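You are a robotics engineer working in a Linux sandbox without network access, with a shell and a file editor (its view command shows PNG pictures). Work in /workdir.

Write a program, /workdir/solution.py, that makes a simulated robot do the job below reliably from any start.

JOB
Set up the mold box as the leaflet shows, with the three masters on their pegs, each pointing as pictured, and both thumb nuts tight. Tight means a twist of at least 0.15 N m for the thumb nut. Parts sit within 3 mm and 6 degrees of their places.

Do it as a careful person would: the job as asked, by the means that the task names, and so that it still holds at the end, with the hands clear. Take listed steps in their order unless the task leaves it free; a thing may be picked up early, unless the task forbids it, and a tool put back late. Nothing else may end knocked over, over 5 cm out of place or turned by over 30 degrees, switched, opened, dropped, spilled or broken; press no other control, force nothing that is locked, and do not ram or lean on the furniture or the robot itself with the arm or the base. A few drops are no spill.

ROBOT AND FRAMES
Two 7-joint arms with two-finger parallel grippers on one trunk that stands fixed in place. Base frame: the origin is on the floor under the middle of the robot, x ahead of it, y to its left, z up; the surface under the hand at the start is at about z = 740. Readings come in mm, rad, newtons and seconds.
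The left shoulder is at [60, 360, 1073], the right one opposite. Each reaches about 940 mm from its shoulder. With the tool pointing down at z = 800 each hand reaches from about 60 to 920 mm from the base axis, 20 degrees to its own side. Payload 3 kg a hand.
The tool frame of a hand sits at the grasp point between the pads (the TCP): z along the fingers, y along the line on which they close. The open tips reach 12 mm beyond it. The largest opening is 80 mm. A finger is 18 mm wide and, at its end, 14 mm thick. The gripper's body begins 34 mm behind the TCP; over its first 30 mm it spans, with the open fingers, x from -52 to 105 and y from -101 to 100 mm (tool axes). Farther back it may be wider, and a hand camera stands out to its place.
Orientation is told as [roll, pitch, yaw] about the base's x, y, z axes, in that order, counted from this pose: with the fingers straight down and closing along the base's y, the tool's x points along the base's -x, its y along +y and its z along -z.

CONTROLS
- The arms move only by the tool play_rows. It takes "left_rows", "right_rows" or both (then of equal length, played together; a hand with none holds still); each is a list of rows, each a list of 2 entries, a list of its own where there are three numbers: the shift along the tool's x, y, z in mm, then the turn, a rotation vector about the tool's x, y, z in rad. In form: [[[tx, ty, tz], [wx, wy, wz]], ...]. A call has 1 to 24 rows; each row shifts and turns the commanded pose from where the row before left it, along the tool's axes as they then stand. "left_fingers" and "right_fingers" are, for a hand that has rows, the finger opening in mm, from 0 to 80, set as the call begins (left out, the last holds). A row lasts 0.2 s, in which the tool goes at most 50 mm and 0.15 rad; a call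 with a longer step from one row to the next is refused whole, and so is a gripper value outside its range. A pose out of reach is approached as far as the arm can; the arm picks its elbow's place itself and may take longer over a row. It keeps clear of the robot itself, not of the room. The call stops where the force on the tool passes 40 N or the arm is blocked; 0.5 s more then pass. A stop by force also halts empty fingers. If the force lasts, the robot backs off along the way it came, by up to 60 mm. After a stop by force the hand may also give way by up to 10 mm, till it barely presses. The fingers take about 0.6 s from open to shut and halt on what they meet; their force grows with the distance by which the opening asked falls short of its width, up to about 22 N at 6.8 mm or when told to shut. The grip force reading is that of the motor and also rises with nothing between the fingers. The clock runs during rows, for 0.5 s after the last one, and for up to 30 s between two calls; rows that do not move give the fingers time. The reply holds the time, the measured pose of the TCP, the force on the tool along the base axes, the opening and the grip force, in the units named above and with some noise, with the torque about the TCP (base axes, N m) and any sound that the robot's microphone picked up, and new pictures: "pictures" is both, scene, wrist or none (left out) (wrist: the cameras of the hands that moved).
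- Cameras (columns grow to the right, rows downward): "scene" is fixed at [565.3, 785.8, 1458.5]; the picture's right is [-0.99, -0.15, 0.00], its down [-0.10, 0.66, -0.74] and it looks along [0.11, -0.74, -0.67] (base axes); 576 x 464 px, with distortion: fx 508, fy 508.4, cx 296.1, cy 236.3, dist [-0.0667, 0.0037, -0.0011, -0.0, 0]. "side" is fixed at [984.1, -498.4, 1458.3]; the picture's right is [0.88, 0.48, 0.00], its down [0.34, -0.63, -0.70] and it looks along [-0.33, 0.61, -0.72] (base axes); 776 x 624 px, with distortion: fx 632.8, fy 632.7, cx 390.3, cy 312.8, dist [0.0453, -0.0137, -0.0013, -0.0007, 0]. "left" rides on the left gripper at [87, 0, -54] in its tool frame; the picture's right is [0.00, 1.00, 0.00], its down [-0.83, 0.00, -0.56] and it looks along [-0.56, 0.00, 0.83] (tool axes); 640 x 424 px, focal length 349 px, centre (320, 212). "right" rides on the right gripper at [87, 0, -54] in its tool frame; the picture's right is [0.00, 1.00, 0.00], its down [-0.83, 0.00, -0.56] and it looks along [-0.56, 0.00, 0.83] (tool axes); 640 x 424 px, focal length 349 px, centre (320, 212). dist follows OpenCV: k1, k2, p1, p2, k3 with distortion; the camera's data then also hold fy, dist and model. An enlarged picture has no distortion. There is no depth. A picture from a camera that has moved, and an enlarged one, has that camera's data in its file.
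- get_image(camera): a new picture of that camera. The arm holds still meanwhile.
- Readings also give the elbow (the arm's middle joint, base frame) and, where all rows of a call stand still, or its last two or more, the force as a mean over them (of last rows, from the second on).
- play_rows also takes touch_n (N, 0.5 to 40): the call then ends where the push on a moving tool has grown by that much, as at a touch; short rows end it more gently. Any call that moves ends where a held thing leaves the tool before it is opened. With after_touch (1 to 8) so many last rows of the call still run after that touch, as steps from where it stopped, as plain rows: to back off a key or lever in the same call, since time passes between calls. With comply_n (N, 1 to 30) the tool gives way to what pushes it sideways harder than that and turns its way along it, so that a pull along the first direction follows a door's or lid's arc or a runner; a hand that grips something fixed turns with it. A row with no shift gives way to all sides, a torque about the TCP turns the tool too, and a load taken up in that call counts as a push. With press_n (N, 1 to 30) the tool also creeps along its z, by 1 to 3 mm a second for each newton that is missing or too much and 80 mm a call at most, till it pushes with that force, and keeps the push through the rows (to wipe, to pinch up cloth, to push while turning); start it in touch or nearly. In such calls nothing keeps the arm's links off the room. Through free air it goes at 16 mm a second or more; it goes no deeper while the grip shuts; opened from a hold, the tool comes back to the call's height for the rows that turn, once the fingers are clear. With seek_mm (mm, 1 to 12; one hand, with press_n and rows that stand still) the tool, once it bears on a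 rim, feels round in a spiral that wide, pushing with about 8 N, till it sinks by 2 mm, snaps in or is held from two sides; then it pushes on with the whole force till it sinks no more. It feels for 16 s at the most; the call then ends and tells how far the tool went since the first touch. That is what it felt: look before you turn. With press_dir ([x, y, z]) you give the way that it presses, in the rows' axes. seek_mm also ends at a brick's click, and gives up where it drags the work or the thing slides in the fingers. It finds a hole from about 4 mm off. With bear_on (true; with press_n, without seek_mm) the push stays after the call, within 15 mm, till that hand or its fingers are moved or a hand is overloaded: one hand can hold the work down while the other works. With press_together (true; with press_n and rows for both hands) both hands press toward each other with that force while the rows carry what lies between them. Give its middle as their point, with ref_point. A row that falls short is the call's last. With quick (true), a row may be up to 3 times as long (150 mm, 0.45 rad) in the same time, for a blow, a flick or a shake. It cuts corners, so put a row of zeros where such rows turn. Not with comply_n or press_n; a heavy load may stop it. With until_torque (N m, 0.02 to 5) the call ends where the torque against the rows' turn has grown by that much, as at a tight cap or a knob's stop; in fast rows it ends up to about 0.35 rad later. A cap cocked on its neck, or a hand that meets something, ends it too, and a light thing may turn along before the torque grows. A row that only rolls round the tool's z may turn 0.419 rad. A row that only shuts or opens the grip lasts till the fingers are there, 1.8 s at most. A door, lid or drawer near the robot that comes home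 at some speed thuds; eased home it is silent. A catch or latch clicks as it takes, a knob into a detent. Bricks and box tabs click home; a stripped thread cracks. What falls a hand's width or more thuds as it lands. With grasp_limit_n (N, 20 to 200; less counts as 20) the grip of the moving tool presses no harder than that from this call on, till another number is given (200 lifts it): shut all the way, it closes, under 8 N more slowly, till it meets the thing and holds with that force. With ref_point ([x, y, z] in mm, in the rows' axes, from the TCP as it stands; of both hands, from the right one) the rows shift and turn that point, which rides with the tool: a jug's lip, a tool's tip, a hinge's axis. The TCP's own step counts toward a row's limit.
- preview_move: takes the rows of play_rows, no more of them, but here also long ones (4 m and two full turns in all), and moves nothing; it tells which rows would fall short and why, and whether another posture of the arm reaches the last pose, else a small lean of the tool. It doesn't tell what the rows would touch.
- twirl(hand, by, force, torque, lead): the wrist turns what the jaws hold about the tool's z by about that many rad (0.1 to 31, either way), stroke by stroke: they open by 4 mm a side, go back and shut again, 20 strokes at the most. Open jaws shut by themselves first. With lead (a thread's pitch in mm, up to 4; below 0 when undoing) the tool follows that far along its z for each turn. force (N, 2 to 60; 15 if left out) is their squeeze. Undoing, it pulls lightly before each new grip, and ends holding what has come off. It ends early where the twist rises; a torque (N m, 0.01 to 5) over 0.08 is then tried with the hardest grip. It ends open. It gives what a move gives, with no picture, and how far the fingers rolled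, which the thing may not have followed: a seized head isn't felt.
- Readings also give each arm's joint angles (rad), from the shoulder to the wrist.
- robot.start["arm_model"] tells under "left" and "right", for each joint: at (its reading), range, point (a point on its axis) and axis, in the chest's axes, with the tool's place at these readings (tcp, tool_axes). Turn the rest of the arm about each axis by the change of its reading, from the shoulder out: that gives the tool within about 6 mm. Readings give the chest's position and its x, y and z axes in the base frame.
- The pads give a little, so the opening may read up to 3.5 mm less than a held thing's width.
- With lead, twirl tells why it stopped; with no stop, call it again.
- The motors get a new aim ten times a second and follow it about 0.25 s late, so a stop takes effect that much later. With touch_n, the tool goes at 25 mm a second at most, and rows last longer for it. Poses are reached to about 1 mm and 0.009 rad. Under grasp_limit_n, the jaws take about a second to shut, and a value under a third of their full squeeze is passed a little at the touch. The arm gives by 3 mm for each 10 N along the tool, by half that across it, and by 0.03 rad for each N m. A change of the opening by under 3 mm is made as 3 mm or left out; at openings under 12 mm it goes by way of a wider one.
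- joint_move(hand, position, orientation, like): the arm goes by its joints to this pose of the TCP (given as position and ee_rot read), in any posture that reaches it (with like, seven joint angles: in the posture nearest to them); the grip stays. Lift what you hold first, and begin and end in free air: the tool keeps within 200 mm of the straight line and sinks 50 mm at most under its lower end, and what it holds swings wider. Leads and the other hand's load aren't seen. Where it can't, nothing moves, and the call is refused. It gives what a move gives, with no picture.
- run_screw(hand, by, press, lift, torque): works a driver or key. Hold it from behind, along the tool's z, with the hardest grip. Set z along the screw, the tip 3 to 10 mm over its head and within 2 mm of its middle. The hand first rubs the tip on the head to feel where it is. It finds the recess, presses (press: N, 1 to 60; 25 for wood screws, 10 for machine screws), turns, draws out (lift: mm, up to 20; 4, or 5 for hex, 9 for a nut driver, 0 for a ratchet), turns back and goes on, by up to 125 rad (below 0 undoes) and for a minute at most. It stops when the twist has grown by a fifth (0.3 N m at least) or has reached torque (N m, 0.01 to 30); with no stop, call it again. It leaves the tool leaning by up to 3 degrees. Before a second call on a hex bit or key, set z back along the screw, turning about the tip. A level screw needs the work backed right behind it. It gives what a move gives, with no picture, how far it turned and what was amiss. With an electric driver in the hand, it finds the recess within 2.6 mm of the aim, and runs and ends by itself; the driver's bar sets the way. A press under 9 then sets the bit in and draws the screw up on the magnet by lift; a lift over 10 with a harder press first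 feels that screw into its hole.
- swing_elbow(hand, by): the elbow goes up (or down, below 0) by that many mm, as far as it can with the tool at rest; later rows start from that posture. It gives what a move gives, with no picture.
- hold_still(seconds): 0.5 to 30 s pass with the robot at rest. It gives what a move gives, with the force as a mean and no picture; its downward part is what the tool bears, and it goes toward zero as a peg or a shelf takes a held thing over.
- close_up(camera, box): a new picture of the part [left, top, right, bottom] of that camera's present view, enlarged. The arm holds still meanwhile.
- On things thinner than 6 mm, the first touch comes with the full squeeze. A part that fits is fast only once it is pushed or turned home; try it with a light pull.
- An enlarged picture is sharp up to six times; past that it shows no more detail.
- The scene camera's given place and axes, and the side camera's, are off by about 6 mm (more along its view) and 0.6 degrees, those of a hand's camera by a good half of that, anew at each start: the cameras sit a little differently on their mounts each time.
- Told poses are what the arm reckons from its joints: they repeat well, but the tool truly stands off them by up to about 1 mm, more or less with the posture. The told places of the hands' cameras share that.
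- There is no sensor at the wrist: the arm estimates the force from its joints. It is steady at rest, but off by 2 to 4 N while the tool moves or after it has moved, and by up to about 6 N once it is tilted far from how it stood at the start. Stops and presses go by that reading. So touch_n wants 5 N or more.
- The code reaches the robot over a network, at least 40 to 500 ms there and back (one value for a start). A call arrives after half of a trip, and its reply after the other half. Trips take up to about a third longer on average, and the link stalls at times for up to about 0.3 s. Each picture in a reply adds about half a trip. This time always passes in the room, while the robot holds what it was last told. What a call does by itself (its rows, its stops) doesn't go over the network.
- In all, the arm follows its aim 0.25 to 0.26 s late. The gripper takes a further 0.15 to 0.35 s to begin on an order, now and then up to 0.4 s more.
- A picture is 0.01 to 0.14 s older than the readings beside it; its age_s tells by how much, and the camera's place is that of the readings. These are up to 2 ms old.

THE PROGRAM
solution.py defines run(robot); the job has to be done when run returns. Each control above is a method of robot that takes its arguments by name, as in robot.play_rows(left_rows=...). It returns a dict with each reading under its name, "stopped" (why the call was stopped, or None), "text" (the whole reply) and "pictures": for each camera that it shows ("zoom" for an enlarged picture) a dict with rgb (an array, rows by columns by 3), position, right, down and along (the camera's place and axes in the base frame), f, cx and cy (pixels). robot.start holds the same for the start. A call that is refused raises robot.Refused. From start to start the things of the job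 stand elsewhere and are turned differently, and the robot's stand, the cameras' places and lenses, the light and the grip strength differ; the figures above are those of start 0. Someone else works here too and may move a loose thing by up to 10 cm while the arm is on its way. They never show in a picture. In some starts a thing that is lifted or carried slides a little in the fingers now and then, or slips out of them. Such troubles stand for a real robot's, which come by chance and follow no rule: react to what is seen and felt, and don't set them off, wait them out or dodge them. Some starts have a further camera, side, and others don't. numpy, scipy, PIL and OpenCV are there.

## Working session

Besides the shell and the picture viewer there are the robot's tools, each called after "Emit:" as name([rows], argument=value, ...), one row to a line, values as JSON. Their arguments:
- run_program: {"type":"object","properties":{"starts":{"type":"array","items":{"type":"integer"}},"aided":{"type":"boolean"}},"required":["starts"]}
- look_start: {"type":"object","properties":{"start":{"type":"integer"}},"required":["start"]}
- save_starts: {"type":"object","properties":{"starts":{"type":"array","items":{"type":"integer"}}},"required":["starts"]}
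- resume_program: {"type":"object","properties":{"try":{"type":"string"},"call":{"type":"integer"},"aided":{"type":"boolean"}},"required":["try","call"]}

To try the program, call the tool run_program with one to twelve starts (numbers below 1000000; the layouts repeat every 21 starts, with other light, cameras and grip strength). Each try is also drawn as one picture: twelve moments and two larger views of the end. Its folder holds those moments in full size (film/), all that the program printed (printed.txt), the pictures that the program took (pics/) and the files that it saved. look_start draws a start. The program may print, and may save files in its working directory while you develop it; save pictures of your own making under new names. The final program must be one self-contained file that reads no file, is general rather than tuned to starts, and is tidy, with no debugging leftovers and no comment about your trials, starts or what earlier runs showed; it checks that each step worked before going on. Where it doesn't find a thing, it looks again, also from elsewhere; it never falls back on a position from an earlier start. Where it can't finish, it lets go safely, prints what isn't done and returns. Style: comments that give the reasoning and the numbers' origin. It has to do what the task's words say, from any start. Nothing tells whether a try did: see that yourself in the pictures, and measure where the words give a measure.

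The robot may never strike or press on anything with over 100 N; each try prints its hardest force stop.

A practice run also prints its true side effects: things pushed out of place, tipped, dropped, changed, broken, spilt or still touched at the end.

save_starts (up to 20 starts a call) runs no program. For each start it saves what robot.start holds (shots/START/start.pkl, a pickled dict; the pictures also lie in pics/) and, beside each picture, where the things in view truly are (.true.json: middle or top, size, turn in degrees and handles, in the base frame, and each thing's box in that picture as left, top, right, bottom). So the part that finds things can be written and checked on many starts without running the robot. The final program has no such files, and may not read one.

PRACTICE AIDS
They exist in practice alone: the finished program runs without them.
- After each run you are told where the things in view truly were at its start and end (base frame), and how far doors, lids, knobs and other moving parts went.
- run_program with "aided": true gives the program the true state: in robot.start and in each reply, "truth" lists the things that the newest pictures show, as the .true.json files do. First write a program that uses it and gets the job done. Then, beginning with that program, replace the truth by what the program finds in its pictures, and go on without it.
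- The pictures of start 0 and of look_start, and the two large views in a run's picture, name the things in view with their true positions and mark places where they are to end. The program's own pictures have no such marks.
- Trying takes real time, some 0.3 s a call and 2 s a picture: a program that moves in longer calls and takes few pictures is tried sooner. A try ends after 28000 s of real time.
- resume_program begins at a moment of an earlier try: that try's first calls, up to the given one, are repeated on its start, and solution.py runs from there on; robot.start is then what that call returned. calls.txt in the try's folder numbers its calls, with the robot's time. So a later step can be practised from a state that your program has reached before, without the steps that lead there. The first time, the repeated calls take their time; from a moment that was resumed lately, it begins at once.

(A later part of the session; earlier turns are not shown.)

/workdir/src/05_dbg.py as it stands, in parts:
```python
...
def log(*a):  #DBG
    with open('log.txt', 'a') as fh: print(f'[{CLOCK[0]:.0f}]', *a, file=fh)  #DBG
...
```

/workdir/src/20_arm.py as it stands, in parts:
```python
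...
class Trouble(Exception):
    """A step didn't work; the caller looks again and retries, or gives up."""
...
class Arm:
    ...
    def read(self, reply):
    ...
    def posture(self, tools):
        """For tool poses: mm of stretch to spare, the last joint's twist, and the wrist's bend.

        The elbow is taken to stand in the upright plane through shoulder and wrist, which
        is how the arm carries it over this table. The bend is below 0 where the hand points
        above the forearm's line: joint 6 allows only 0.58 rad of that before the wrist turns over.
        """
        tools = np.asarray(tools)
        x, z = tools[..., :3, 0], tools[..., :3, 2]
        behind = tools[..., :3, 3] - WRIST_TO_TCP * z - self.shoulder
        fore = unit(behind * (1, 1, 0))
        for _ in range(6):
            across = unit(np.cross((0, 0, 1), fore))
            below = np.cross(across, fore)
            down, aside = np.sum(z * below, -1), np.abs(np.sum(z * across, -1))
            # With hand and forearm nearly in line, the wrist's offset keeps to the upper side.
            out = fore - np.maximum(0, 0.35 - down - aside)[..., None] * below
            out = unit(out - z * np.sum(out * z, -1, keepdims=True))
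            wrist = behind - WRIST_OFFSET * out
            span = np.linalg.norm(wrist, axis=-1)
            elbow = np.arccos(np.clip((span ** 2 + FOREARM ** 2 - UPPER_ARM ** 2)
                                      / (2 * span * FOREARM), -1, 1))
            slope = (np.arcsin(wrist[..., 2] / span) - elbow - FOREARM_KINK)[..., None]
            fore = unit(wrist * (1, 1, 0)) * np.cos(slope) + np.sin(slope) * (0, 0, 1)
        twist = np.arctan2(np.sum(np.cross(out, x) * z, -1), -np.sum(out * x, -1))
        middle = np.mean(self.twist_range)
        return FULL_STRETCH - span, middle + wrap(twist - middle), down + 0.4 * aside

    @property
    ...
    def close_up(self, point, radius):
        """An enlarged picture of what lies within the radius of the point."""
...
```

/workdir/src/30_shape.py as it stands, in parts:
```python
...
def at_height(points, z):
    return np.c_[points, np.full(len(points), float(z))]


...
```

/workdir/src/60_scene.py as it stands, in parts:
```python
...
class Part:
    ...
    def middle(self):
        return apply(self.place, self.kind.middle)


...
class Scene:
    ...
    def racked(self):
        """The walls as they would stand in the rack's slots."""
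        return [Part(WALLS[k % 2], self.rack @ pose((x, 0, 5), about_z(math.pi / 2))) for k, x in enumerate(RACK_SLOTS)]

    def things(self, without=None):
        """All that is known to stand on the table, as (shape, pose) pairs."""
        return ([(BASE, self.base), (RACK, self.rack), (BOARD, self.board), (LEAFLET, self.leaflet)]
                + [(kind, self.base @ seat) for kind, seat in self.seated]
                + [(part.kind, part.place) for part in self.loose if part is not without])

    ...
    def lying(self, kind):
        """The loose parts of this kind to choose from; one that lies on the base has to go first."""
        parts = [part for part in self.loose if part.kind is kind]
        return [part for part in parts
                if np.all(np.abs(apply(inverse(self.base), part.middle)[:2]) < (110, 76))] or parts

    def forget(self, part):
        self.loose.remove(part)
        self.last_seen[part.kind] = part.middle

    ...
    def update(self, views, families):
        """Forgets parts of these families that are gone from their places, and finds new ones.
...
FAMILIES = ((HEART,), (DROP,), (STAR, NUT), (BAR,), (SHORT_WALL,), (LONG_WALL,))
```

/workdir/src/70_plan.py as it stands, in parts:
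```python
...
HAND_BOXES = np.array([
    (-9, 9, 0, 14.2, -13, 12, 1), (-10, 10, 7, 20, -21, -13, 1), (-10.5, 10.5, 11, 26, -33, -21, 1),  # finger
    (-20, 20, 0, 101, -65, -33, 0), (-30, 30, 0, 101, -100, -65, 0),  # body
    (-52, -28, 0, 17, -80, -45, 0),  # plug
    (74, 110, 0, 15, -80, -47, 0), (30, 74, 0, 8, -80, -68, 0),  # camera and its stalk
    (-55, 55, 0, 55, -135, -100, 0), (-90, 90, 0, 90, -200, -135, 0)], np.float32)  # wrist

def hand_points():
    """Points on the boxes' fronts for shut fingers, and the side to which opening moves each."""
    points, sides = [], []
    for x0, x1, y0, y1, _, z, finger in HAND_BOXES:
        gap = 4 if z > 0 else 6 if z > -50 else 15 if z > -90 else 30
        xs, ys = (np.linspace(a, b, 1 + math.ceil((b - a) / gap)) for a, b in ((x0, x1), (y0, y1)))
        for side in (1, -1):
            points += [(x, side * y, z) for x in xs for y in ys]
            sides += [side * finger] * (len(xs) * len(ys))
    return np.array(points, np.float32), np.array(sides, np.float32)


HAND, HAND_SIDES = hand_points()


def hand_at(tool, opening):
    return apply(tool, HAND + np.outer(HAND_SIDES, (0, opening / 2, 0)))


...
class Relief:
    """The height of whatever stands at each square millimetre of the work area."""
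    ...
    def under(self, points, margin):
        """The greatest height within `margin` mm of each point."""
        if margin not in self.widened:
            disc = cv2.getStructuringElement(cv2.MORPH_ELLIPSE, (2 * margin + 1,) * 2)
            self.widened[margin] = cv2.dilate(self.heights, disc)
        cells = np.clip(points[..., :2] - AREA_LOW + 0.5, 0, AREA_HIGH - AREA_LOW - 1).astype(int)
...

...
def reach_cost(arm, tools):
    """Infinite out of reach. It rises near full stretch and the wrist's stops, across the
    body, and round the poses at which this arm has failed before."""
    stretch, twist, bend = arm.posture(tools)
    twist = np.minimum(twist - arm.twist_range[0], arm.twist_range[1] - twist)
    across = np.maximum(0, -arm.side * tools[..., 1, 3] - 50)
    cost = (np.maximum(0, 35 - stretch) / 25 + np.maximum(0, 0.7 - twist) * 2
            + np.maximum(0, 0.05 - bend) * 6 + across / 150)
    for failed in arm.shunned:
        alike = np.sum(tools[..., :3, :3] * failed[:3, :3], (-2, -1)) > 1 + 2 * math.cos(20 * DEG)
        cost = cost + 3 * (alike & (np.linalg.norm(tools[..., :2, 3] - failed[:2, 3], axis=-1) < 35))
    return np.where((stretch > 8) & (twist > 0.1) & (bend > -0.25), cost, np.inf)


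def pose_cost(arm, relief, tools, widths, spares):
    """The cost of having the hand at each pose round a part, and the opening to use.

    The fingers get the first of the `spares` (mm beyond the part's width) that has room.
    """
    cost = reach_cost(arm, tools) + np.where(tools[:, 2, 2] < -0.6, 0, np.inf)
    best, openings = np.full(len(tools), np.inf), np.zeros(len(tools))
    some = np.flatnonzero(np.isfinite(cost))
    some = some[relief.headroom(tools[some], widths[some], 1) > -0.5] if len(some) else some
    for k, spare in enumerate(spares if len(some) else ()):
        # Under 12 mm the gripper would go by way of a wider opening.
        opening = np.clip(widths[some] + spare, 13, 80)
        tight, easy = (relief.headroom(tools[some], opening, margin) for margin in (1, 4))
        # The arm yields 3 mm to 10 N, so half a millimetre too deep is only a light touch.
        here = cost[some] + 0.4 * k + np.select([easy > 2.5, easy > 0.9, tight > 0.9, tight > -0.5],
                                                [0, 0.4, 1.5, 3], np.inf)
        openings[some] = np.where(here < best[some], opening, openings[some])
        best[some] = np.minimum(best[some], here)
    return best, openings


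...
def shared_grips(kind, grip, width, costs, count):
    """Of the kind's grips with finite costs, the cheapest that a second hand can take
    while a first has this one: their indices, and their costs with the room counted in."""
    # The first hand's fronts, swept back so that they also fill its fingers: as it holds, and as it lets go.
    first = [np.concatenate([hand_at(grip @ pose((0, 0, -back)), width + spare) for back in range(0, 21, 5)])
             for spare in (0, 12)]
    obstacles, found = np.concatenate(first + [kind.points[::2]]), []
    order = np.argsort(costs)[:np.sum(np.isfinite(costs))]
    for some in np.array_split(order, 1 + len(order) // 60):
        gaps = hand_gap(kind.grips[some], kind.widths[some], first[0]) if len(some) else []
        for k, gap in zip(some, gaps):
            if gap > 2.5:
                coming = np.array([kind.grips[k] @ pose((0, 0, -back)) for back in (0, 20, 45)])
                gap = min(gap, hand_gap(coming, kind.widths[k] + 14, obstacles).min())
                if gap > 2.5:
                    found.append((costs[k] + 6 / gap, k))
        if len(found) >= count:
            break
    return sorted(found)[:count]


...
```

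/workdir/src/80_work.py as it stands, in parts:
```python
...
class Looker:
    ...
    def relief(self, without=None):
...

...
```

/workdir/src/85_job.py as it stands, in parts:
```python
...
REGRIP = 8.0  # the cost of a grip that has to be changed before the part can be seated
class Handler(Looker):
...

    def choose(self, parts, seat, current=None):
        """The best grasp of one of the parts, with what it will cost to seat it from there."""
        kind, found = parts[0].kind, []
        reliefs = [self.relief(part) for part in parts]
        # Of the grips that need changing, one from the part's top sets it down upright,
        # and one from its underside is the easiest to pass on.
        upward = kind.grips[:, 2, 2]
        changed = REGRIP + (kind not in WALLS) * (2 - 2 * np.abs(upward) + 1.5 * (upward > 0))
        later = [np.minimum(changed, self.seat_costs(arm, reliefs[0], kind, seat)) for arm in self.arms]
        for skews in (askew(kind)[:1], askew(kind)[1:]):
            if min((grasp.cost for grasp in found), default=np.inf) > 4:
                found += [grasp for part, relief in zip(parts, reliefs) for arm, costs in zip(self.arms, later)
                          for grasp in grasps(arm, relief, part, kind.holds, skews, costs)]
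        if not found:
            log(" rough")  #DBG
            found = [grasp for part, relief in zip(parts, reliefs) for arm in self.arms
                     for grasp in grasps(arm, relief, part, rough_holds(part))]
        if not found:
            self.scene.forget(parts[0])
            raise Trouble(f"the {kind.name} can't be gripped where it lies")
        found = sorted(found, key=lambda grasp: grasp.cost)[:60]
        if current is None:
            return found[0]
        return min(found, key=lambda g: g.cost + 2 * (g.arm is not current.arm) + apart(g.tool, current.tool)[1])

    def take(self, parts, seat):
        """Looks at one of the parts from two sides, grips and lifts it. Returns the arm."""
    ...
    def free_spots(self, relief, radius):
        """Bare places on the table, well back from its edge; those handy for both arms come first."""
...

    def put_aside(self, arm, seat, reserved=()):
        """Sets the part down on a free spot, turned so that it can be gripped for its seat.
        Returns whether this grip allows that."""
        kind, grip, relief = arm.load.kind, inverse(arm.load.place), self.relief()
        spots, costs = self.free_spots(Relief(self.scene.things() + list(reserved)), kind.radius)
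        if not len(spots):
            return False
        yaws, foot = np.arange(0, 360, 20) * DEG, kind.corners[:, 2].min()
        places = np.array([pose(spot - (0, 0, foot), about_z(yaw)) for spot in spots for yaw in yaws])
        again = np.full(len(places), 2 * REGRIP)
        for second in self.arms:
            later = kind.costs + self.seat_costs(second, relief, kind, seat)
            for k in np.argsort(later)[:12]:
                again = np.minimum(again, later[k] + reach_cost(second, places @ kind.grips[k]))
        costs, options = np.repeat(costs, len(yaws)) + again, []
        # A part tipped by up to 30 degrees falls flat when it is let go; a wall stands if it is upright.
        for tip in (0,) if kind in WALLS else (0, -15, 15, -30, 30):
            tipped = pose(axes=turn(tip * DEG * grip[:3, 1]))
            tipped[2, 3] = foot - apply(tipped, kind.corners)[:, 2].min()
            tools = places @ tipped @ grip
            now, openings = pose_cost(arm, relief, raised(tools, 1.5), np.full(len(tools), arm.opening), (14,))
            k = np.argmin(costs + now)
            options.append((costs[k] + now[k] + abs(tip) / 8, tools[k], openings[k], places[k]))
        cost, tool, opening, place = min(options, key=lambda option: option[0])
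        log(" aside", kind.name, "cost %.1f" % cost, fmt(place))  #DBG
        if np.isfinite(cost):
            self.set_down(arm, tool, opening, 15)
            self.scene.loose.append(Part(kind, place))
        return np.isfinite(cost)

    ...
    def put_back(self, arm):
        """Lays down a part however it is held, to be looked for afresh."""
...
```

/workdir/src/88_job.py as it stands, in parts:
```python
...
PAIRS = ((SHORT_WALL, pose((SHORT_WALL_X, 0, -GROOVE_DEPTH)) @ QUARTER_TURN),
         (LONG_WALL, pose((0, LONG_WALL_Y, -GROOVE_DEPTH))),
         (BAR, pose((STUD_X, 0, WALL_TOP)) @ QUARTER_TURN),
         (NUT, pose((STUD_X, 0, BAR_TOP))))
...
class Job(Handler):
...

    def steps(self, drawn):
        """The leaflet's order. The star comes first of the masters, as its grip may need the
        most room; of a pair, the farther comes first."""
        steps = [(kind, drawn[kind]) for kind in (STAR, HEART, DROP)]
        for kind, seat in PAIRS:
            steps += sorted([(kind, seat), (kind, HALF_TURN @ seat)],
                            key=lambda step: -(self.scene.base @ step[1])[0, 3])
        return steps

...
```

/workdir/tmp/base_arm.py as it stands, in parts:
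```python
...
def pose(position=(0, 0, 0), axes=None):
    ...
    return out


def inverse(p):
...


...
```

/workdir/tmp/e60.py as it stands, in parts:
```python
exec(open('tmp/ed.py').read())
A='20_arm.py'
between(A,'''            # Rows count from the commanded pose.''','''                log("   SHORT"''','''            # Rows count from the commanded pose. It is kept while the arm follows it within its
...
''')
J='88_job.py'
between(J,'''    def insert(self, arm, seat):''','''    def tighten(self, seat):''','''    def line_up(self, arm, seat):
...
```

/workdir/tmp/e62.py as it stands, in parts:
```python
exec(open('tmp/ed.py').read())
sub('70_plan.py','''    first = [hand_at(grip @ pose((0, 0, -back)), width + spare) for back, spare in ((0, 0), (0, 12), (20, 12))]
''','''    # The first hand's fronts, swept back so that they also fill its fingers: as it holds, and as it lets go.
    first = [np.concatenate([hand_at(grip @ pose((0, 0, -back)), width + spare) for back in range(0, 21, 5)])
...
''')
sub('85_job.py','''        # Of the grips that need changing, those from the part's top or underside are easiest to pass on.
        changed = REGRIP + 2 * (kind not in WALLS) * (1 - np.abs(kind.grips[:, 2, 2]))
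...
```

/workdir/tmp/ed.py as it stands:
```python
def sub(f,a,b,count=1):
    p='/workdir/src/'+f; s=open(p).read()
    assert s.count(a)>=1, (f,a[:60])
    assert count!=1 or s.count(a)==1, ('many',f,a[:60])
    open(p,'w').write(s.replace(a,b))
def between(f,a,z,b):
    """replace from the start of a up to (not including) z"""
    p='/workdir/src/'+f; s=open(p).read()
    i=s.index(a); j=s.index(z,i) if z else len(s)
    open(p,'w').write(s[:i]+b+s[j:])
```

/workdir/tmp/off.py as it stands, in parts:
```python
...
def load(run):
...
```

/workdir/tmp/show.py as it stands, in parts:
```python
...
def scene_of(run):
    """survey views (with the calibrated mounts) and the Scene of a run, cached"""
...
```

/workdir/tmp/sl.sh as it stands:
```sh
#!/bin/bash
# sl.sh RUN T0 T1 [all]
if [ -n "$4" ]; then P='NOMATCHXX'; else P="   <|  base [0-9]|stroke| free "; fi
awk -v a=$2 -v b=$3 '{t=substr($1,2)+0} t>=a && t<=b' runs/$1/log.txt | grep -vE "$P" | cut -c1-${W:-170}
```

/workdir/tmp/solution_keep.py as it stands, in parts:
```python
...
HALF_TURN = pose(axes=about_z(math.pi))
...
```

View /workdir/runs/021_start107/film/11_838s.png

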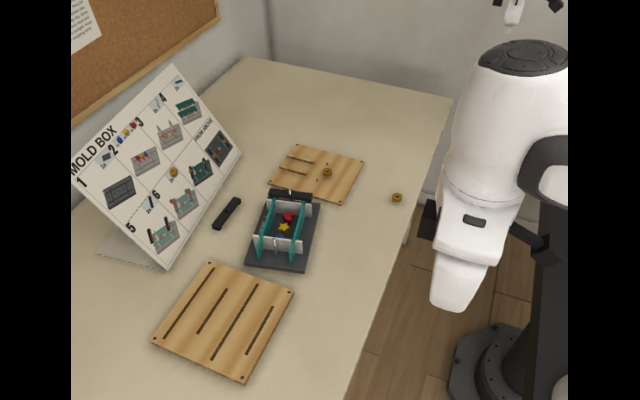

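```bash
cd /workdir && grep -n "STEP thumb" runs/021_start105/log.txt | cut -c1-40; awk '/STEP thumb/{n++} n==2' runs/021_start105/log.txt | grep -vE "patch|stroke| free |  base [0-9]" | sed -E 's/stopped in row ([0-9]+).*got/STOP\1/' | cut -c1-150 | head -48; sed -n 171,231p src/70_plan.py
```

```text
253:[599] STEP thumb nut (-75.0 0.0 49.5
299:[855] STEP thumb nut (75.0 0.0 49.5 
[855] STEP thumb nut (75.0 0.0 49.5 | 0.0 0.0 0.0)
[855]  grasp thumb nut left cost 12.6 grip (-2.1 -3.7 16.9 | 31.3 18.1 -116.8) open 45
[860]    at left [ 0.244  1.162  0.269  0.89  -0.667  0.85  -2.131]
[863]    at left [ 0.154  1.229  0.323  0.951 -0.744  0.555 -2.461]
[863]   locate thumb nut [99, 100] 0.90 0.61/116 (878.7 80.5 740.1 | 0.0 0.0 122.4) 
[869]   at grasp (2.4 0.7 -2.6 | -0.0 -0.6 0.3)
[874] TROUBLE the fingers met something on their way to the thumb nut 
[879]    at left [-0.058  0.873  0.325  1.157 -0.072  1.035 -1.051]
[882]    at left [ 0.262  0.827  0.11   1.096 -0.086  1.22   0.035]
[885]    at left [ 0.576  0.853 -0.108  1.147 -0.122  1.049  1.141]
[885]  grasp thumb nut left cost 16.5 grip (-2.6 -1.5 14.7 | 39.0 10.4 -145.5) open 45
[896]    at left [ 0.187  1.129  0.328  0.977 -0.71   0.782 -2.22 ]
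[898]    at left [ 0.098  1.243  0.405  0.965 -0.764  0.531 -2.595]
[898]   locate thumb nut [104, 105] 0.90 0.70/116 (878.8 80.7 740.1 | -0.0 0.0 -36.2) 
[904]   at grasp (2.5 -0.1 -3.4 | -0.2 -0.3 -0.2)
[909] TROUBLE the fingers met something on their way to the thumb nut 
[914]    at left [-0.082  0.897  0.375  1.122 -0.122  1.065 -1.028]
[917]    at left [ 0.234  0.841  0.159  1.077 -0.129  1.234  0.056]
[920]    at left [ 0.543  0.859 -0.056  1.133 -0.161  1.056  1.155]
[920]  grasp thumb nut left cost 23.4 grip (5.5 -0.0 19.0 | 0.0 30.0 -0.0) open 45
[931]    at left [ 0.274  1.22   0.272  0.771 -0.682  0.949 -2.039]
[934]    at left [-0.007  1.264  0.55   1.005 -0.684  0.485 -2.806]
[934]   locate thumb nut [109, 110] 0.87 0.62/116 (878.8 80.6 740.1 | 0.0 0.0 119.5) 
[941]   at grasp (2.3 -0.5 -2.7 | -0.3 -0.3 -0.3)
[946] TROUBLE the fingers met something on their way to the thumb nut 
[950]    at left [-0.084  0.892  0.377  1.133 -0.126  1.054 -1.028]
[954]    at left [ 0.232  0.841  0.162  1.075 -0.127  1.232  0.054]
[957]    at left [ 0.541  0.864 -0.054  1.122 -0.162  1.065  1.15 ]
[957]  grasp thumb nut left cost 21.5 grip (4.1 1.1 16.9 | -3.9 29.8 14.7) open 45
[968]    at left [ 0.199  1.161  0.34   0.915 -0.726  0.834 -2.196]
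[970]    at left [ 0.103  1.241  0.407  0.958 -0.789  0.548 -2.545]
[970]   locate thumb nut [114, 115] 0.84 0.62/116 (878.7 80.7 740.0 | -0.0 0.0 19.7) 
[978]    < left STOP2
[978]   at grasp (11.4 0.1 -14.4 | 0.4 -0.9 -0.1)
[982] TROUBLE the fingers met something on their way to the thumb nut 
[986]    at left [-0.079  0.867  0.353  1.176 -0.091  1.021 -1.051]
[990]    at left [ 0.244  0.808  0.133  1.138 -0.101  1.189  0.038]
[993]    at left [ 0.564  0.853 -0.087  1.148 -0.14   1.044  1.143]
[993]  grasp thumb nut left cost 24.5 grip (-3.7 -2.1 16.9 | 39.0 10.4 -145.5) open 45
[1000]    at left [-0.077  1.114  0.482  1.127 -0.124  0.712 -0.915]
[1007]    at left [ 0.079  1.251  0.45   0.96  -0.834  0.553 -2.555]
[1007]   locate thumb nut [119, 120] 0.91 0.68/134 (878.9 81.0 740.0 | -0.0 -0.0 -34.9) 
[1014]   at grasp (2.4 -0.5 -4.0 | 0.1 -0.5 0.1)
[1018] TROUBLE the fingers met something on their way to the thumb nut 
[1023]    at left [-0.129  0.902  0.447  1.141 -0.187  1.052 -0.998]
[1026]    at left [ 0.192  0.841  0.229  1.084 -0.182  1.232  0.08 ]
[1029]    at left [ 0.501  0.853  0.009  1.14  -0.218  1.052  1.182]
[1029]  grasp thumb nut left cost 27.3 grip (4.6 -4.6 18.4 | 14.1 34.1 -43.5) open 33
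    yaws = (0, -15, 15, -30, 30) if kind is BAR else (0, -10, 10, -20, 20) if kind in MASTERS else (0,)
    return [(roll * DEG, yaw * DEG, 1.5 * bool(roll or yaw) + abs(roll) / 8 + abs(yaw) / 20)
            for roll in rolls for yaw in yaws]


Grasp = collections.namedtuple("Grasp", "cost arm part grip width tool opening")


def grasps(arm, relief, part, holds, skews=((0, 0, 0),), later=0.0):
    """The ways in which the arm can take the part by these holds; `later` is what each will cost after."""
    (grips, widths, own_costs), found = holds, []
    for roll, yaw, extra in skews:
        tools = part.place @ grips
        # A wall tips about its foot, another part about the middle of the fingertips.
        pivots = apply(part.place, grips[:, :3, 3] * (1, 1, 0)) if upright_wall(part) else tools[:, :3] @ (0, 0, 9, 1)
        rolls = Rotation.from_rotvec(roll * unit(np.cross(tools[:, :3, 1], (0, 0, 1)))).as_matrix()
        changes = about_z(yaw) @ rolls
        tools[:, :3, 3] = pivots + np.einsum("kij,kj->ki", changes, tools[:, :3, 3] - pivots)
        tools[:, :3, :3] = changes @ tools[:, :3, :3]
        costs, openings = pose_cost(arm, relief, tools, widths / math.cos(yaw) + 30 * math.tan(abs(yaw)), (20, 13, 8))
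        costs += own_costs + later + extra
        found += [Grasp(costs[k], arm, part, grips[k], widths[k], tools[k], openings[k])
                  for k in np.flatnonzero(np.isfinite(costs))]
    return found


def rough_holds(part):
    """Holds from above at any angle, for a fallen part that none of its own fits where it lies.
    They only serve to get it out into the open; the narrowest and deepest are the steadiest."""
    kind, length = part.kind, np.ptp(part.kind.corners[:, 0])
    centres = apply(part.place, [kind.middle + (k * length, 0, 0)
                                 for k in ((0, -0.2, 0.2, -0.4, 0.4) if length > 50 else (0,))])
    ways = [(inverse(part.place) @ pose(centre + (0, 0, up), tool_axes(yaw * DEG, lean * DEG)), up / 8 + abs(lean) / 24)
            for centre in centres for up in range(0, 25, 4) for yaw in range(0, 360, 12) for lean in (0, 20, -20, -40)]
    grips, costs = (np.array(column) for column in zip(*ways))
    deep = [np.any((np.abs(x) < 6) & (z < 7)) for x, _, z in (apply(inverse(grip), kind.points).T for grip in grips)]
    grips, widths, costs = kind.centred(grips[deep], costs[deep])
    free = (widths > 4.5) & (widths < 62) & (hand_gap(grips, widths + 4, kind.points) > 1)
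    return grips[free], widths[free], (costs + widths / 6)[free]


def viewpoint(arm, relief, point, yaw, distance, opening=80, load=None):
    """A tool pose, as near to this yaw and distance as can be, whose camera looks at the point."""
    tools, costs = [], []
    for off in np.arange(-180, 180, 15) * DEG:
        for lean in np.arange(-36, 25, 12) * DEG:
            axes = tool_axes(yaw + off, lean)
            camera = pose(axes=axes) @ CAMERA_NOMINAL
            for farther in (0, 40, 90, 160, 260):
                tools.append(pose(point - (distance + farther) * camera[:3, 2] - camera[:3, 3], axes))
                costs.append(2 * abs(off) + 2 * abs(lean) + farther / 60)
    tools = np.array(tools)
    costs = costs + reach_cost(arm, tools)
    # Nearer than 330 mm to the trunk's axis the arm is in its own way.
    costs[tools[:, 0, 3] < 330] = np.inf
    for k in np.argsort(costs):
        if np.isfinite(costs[k]) and relief.headroom(tools[k], opening, 8, load)[0] > 20:
            return tools[k]
    return None
```

```bash
cd /workdir && W=260 tmp/sl.sh 021_start103 148 175 all | grep -v "   at " | sed -E 's/stopped in row ([0-9]+).*got/STOP\1/' | head -20;  W=150 tmp/sl.sh 021_start105 505 560 | grep -v "   at " | head -20
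```

```text
[150]   load 26 0.91 0.68/36 (-0.0 -0.2 0.1 | -0.5 0.1 -0.1) w 24.6 
[150]   base 26 0.97/478 (1.2 0.8 -0.4 | 0.1 0.1 0.1) 
[152]   load 27 0.88 0.59/26 (0.2 0.1 0.0 | 0.1 -0.7 0.0) w 24.6 
[152]   base 27 0.97/450 (-0.2 -0.1 0.3 | -0.0 -0.1 -0.0) 
[154]   hover (0.1 0.5 -0.2 | 0.0 -0.1 -0.1)
[156]    < left STOP5
[156]   down 8 6.5 [-1.6 -0.2  0.6]
[157]    < left STOP5
[157]   down 14 6.4 [-0.5  0.1  0.5]
[161]    < left the left tool went since the first touch: [-1.1, 1.3, -1.6] | stops so far: 1, the hardest at 40 N | stopped in row 3 (left hand): the force on the tool passed its limit at 40 N (the readings are from after the stop); the commanded pose is now 
[161]   sought 4.7 [-2.2 -0.2 -0.5]
[162]    < left stops so far: 1, the hardest at 40 N | STOP4
[162]   down 14 5.6 [-0.8 -0.1  0. ]
[163]   it doesn't go in
[166]   load 28 0.90 0.64/37 (-0.1 0.0 -0.0 | -0.1 0.5 0.1) w 24.6 
[166]   base 28 0.97/480 (-0.1 0.1 -0.2 | 0.0 0.1 0.0) 
[168]   load 29 0.93 0.62/25 (0.1 -0.0 0.1 | 0.3 -0.3 -0.2) w 24.6 
[168]   base 29 0.97/474 (0.2 0.3 0.0 | 0.0 0.0 -0.0) 
[170]   hover (0.2 -1.0 0.5 | -0.3 0.1 -0.1)
[172]    < left stops so far: 1, the hardest at 40 N | STOP6
[509]   load 76 0.79 0.87/67 (-0.5 0.3 -0.5 | 1.2 0.2 0.5) w 18.9 
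[515]   load 77 0.88 0.87/67 (0.1 -0.0 -0.1 | 0.2 0.0 -0.1) w 18.9 
[517]   load 78 0.87 0.87/67 (0.0 -0.1 0.0 | -0.4 0.2 -0.1) w 18.9 
[519]   hover (-0.2 0.1 -0.3 | -0.0 0.3 0.0)
[521]   down 8 23.3 [ 0.5  0.1 -0.9]
[523]   down 14 19.0 [0.3 0.1 0.3]
[525]   down 14 18.9 [ 1.4 -0.5  0.7]
[532]   sought 8.8 [ 0.7 -0.9  0. ]
[534]   down 14 8.8 [ 0.5 -0.8 -0.4]
[535]   it doesn't go in
[539]   load 79 0.85 0.69/57 (2.4 -0.2 3.2 | -0.5 -8.0 -0.2) w 18.9 
[541]   load 80 0.96 0.84/54 (0.7 -0.0 1.9 | -0.2 -3.4 -0.0) w 18.9 
[541]  aside clamp bar cost 2.0 (588.0 30.0 744.5 | 0.0 0.0 0.0)
[556]  grasp clamp bar left cost 1.0 grip (0.0 0.0 13.8 | 0.0 0.0 -0.0) open 40
```

```bash
cd /workdir && grep -E " (86[5-9]|87[01])\.[0-9] s" runs/021_start105/calls.txt | paste - - - -; cat > solution.py <<'E'
import numpy as np
def run(robot):
    r=robot.start; print(r['clock'], r['left_position'], r['left_ee_rot'], r['left_force'], r['left_wrist_torque'], r['left_joint angles'])
    robot.close_up(camera='scene', box=[70,120,330,330])
    try: robot.close_up(camera='side', box=[260,100,620,390])
    except robot.Refused as e: print(e)
E
```

```text
456 866.0 s play_rows	457 867.5 s play_rows	458 869.2 s play_rows	459 870.9 s play_rows
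```

Emit:
resume_program(try="021_start105", call=458)

```text
start 105: the program ran to its end; ended at 870 s after 2 calls; force stops 0; side effects: mould long is still touched; picture: runs/022_start105/film.png
truly, at the start (base frame, mm): mold base middle [761.0, 103.0, 779.0], turned -96.0 degrees; heart master middle [795.0, -42.0, 756.0], turned -73.0 degrees; star master middle [646.0, 175.0, 748.0], turned 4.0 degrees; drop master middle [587.0, 175.0, 748.0], turned 78.0 degrees; short wall middle [674.0, 340.0, 769.0], turned -90.0 degrees; long wall middle [728.0, 340.0, 769.0], turned -90.0 degrees; clamp bar middle [760.0, -148.0, 758.0], turned -51.0 degrees; short wall middle [782.0, 340.0, 769.0], turned -90.0 degrees; long wall middle [836.0, 340.0, 769.0], turned -90.0 degrees; clamp bar middle [643.0, -103.0, 751.0], turned -137.0 degrees; thumb nut middle [838.0, -208.0, 755.0], turned -38.0 degrees; thumb nut middle [879.0, 81.0, 747.0], turned 65.0 degrees
truly, at the end (base frame, mm): mold base middle [760.0, 101.0, 779.0], turned -96.0 degrees; heart master middle [764.0, 135.0, 764.0], turned -96.0 degrees; star master middle [762.0, 101.0, 764.0], turned -94.0 degrees; drop master middle [760.0, 67.0, 764.0], turned -96.0 degrees; short wall middle [766.0, 157.0, 772.0], turned -6.0 degrees; long wall middle [796.0, 98.0, 772.0], turned -96.0 degrees; clamp bar middle [752.0, 27.0, 799.0], turned -7.0 degrees; short wall middle [754.0, 46.0, 772.0], turned -6.0 degrees; long wall middle [725.0, 105.0, 772.0], turned -96.0 degrees; clamp bar middle [768.0, 177.0, 799.0], turned -6.0 degrees; thumb nut middle [768.0, 176.0, 813.0], turned -166.0 degrees; thumb nut middle [879.0, 81.0, 747.0], turned 65.0 degrees; leaflet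 middle [1048.0, 148.0, 873.0], turned -92.0 degrees
869.2 [874.3, 82.2, 762.3] [0.138, 0.51, 2.987] [3.6, -1.0, 5.5] [0.07, 0.5, 0.19] [0.066, 1.408, 0.487, 0.853, -0.665, 0.464, -2.77]
```

```bash
cd /workdir && python - <<'E'
import cv2,glob,numpy as np
f=sorted(glob.glob('/workdir/runs/022_start105/pics/*zoom.png'))[-2:]
ims=[cv2.imread(x) for x in f]; ims=[cv2.resize(i,(600,int(600*i.shape[0]/i.shape[1]))) for i in ims]
h=min(i.shape[0] for i in ims); cv2.imwrite('/workdir/tmp/m1.png',np.hstack([i[:h] for i in ims])); print(f)
E
```

```text
['/workdir/runs/022_start105/pics/511_zoom.png', '/workdir/runs/022_start105/pics/512_zoom.png']
```

View /workdir/tmp/m1.png

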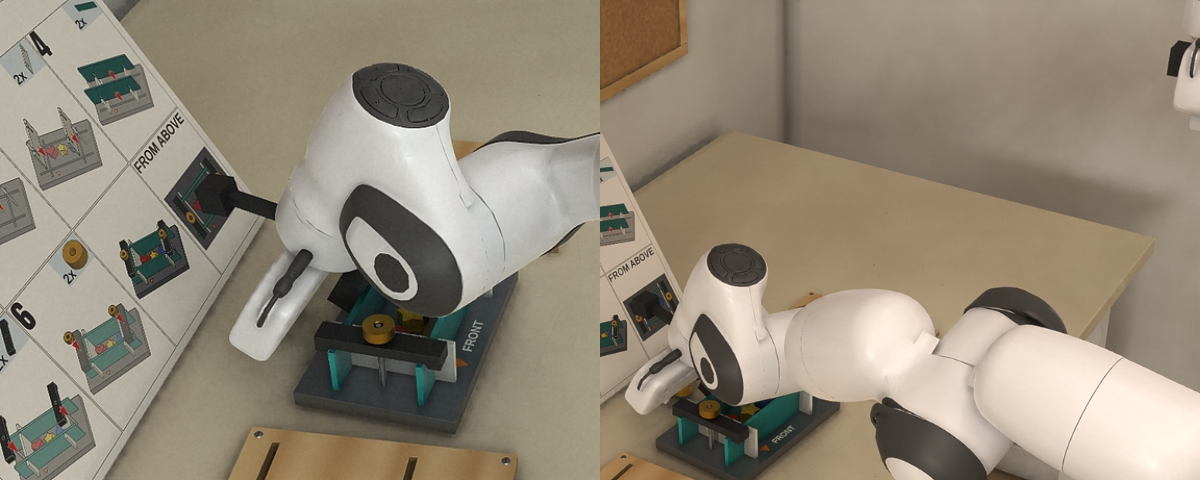

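```bash
cd /workdir && export OMP_NUM_THREADS=1 OPENBLAS_NUM_THREADS=1 && cat > tmp/e63.py <<'E'
exec(open('tmp/ed.py').read())
P='70_plan.py'
between(P,'def hand_points():','HAND, HAND_SIDES =','''def hand_points():
    """Points on the boxes' fronts and sides for shut fingers, and the side to which opening moves each."""
    rows = []
    for x0, x1, y0, y1, z0, z1, finger in HAND_BOXES:
        gap = 4 if z1 > 0 else 6 if z1 > -50 else 15 if z1 > -90 else 30
        xs, ys, zs = (np.linspace(a, b, 1 + math.ceil(abs(b - a) / step))
                      for a, b, step in ((x0, x1, gap), (y0, y1, gap), (z1, z0, max(gap, 8))))
        rows += [(x, side * y, z, side * finger) for side in (1, -1) for x in xs for y in ys for z in zs
                 if z == z1 or x in (x0, x1) or y == y1 or (finger and y == y0)]
    rows = np.array(rows, np.float32)
    return rows[:, :3], rows[:, 3]


''')
sub(P,'''HAND, HAND_SIDES = hand_points()
''','''HAND, HAND_SIDES = hand_points()
# The underside of the wrist's housing, about the middle of joint 6.
WRIST_UNDERSIDE = at_height(np.mgrid[-45:46:18, -45:46:18].reshape(2, -1).T, -55)
''')
sub(P,'''    # The first hand's fronts, swept back so that they also fill its fingers: as it holds, and as it lets go.
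    first = [np.concatenate([hand_at(grip @ pose((0, 0, -back)), width + spare) for back in range(0, 21, 5)])
             for spare in (0, 12)]
''','''    first = [hand_at(grip @ pose((0, 0, -back)), width + spare) for back, spare in ((0, 0), (0, 12), (20, 12))]
''')
sub(P,'''    stretch, twist, bend = arm.posture(tools)
''','''    stretch, twist, bend, _ = arm.posture(tools)
''')
sub(P,'''    some = np.flatnonzero(np.isfinite(cost))
''','''    some = np.flatnonzero(np.isfinite(cost))
    wrists = arm.posture(tools[some])[3][:, None] + WRIST_UNDERSIDE
    some = some[np.all(wrists[..., 2] > relief.under(wrists, 10), 1)]
''')
A='20_arm.py'
sub(A,'''mm of stretch to spare, the last joint's twist, and the wrist's bend.''','''mm of stretch to spare, the last joint's twist, the wrist's bend and its place.''')
sub(A,'''down + 0.4 * aside
''','''down + 0.4 * aside, self.shoulder + wrist
''')
H='85_job.py'
between(H,'''    def choose(self, parts, seat, current=None):''','''        reliefs = [''','''    def options(self, parts, seat):
        """The grasps that these parts allow, with what it will cost to seat them from there; the best first."""
        kind, found = parts[0].kind, []
''')
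between(H,'''        if not found:
            self.scene.forget(parts[0])''','''        if current is None:''','''        return sorted(found, key=lambda grasp: grasp.cost)[:60]

    def choose(self, parts, seat, current=None):
        """The best grasp of one of the parts, or a good one that is near the current."""
        found = self.options(parts, seat)
        if not found:
            self.scene.forget(parts[0])
            raise Trouble(f"the {parts[0].kind.name} can't be gripped where it lies")
''')
sub(H,'''        kind, grip, relief = arm.load.kind, inverse(arm.load.place), self.relief()
        spots, costs = self.free_spots(Relief(self.scene.things() + list(reserved)), kind.radius)
''','''        kind, grip, relief = arm.load.kind, inverse(arm.load.place), Relief(self.scene.things() + list(reserved))
        spots, costs = self.free_spots(relief, kind.radius)
''')
J='88_job.py'
sub(J,'''    def steps(self, drawn):''','''    def fetch_early(self, kind, seat):
        """Moves to a handy spot each part of this kind that the box, once it is built up to
        their step, would shut off so that they couldn't be taken straight to a seat."""
        scene = self.scene
        box = [(other, way @ place) for other, place in PAIRS[:PAIRS.index((kind, seat))] for way in (np.eye(4), HALF_TURN)]
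        for part in [part for part in scene.loose if part.kind is kind]:
            scene.seated = box
            later = min((grasp.cost for way in (np.eye(4), HALF_TURN)
                         for grasp in self.options([part], way @ seat)), default=np.inf)
            scene.seated = []
            log(" later", kind.name, part.middle.round(), "%.1f" % later)  #DBG
            if later > REGRIP:
                holder = self.take([part], seat)
                if not self.put_aside(holder, seat, [(other, scene.base @ place) for other, place in box]):
                    self.put_back(holder)

    def steps(self, drawn):''')
E
python tmp/e63.py && python build.py && cat > tmp/t44.py <<'E'
import sys
__name__='x'
exec(open('/workdir/tmp/show.py').read())
import time
print(len(HAND))
class R:
    class Refused(Exception): pass
for run in sys.argv[1:]:
    V,sc=scene_of(run); S=[V[n] for n in range(12)]
    sc.loose=sc.racked(); sc.update(S,FAMILIES[:4])
    r=R(); r.start=pickle.load(open(sorted(glob.glob('/workdir/shots/*/start.pkl'))[0],'rb'))
    job=Job(r); job.scene=sc; out=[]; t=time.time()
    for idx in (2,3):
        kind,seat=PAIRS[idx]
        box=[(o,w@p) for o,p in PAIRS[:idx] for w in (np.eye(4),HALF_TURN)]
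        for part in sc.lying(kind):
            c=[]
            for seated in ([],box):
                sc.seated=seated
                c.append(min((g.cost for w in (np.eye(4),HALF_TURN) for g in job.options([part],w@seat)),default=np.inf))
            sc.seated=[]
            out.append('%s(%d,%d) %.1f>%.1f'%(kind.name[-3:],*part.middle[:2],*c))
    print('L%d'%(int(run.split('start')[1])%21),' | '.join(out),'%.0fs'%(time.time()-t),flush=True)
E
ls -d runs/00[4-9]*start6 runs/*start12 runs/*start13 runs/*start5 | tr '\n' ' '; (python tmp/t44.py 021_start107 021_start105 021_start106 021_start100 021_start103 021_start104 010_start3 010_start7 2>&1 | tail -20) & (python tmp/t44.py 016_start8 016_start9 016_start10 016_start11 016_start15 010_start14 021_start101 021_start102 2>&1 | tail -20); wait
```

```text
2517 lines
runs/006_start12 runs/006_start13 runs/006_start5 runs/007_start6 runs/008_start12 runs/008_start13 runs/008_start5 1750
L8 bar(564,-199) 0.3>1.3 | bar(670,-175) 1.1>1.5 | nut(680,-86) 0.2>0.2 | nut(833,50) 8.8>8.8 30s
L9 bar(729,-181) 2.7>3.7 | bar(869,-110) 5.6>8.2 | nut(716,17) 0.0>0.0 | nut(743,-138) 8.0>8.0 36s
L10 bar(570,-230) 1.4>1.6 | bar(751,-126) 0.2>1.0 | nut(685,-188) 0.0>0.0 | nut(801,97) 0.9>0.9 28s
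L11 bar(753,-145) 1.0>1.7 | bar(830,187) 3.9>4.7 | nut(643,-51) 0.0>0.0 | nut(812,89) 3.9>3.9 46s
L15 bar(553,34) 0.0>1.0 | bar(780,-142) 0.5>1.2 | nut(710,-204) 0.0>0.0 | nut(847,15) 11.2>11.3 28s
L14 bar(579,68) 0.0>1.0 | bar(748,64) 0.0>1.0 | nut(543,-59) 0.1>0.1 | nut(826,-159) 5.3>5.3 28s
L17 bar(690,-149) 9.5>9.5 | bar(795,-56) 1.7>3.1 | nut(635,-121) 0.4>0.4 | nut(695,-273) 0.4>0.4 52s
L18 bar(528,-243) 0.2>1.1 | bar(529,-61) 0.1>1.1 | nut(620,-407) 0.1>0.1 | nut(855,-265) 4.0>4.0 29s
1750
L2 bar(713,-144) 5.5>5.8 | bar(899,194) 10.8>inf | nut(527,-14) 0.0>0.0 | nut(723,-27) 0.2>0.2 47s
L0 bar(643,-103) 1.1>1.6 | bar(760,-148) 2.7>2.7 | nut(837,-208) 4.1>4.1 | nut(879,80) 11.4>inf 35s
L1 bar(602,-238) 2.3>2.3 | bar(752,-165) 1.1>1.3 | nut(605,-74) 0.1>0.1 | nut(660,-128) 0.1>0.1 34s
L16 bar(563,-4) 0.4>1.4 | bar(676,-142) 1.6>2.0 | nut(704,-23) 0.0>0.0 | nut(765,107) 0.0>0.0 28s
L19 bar(700,-160) 0.9>1.9 | bar(793,201) 0.0>3.4 | nut(718,33) 0.0>0.0 | nut(771,110) 0.0>0.0 37s
L20 bar(593,-193) 0.6>1.0 | bar(686,-111) 0.0>1.0 | nut(509,136) 0.0>0.0 | nut(753,-124) 1.5>1.5 30s
L3 bar(663,-146) 1.6>1.6 | bar(814,-272) 2.1>2.1 | nut(508,-177) 0.0>0.0 | nut(855,-216) 4.2>4.2 30s
L7 bar(593,-222) 0.3>1.4 | bar(688,-274) 0.3>1.4 | nut(635,-4) 0.0>0.0 | nut(697,-137) 0.6>0.6 43s
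```

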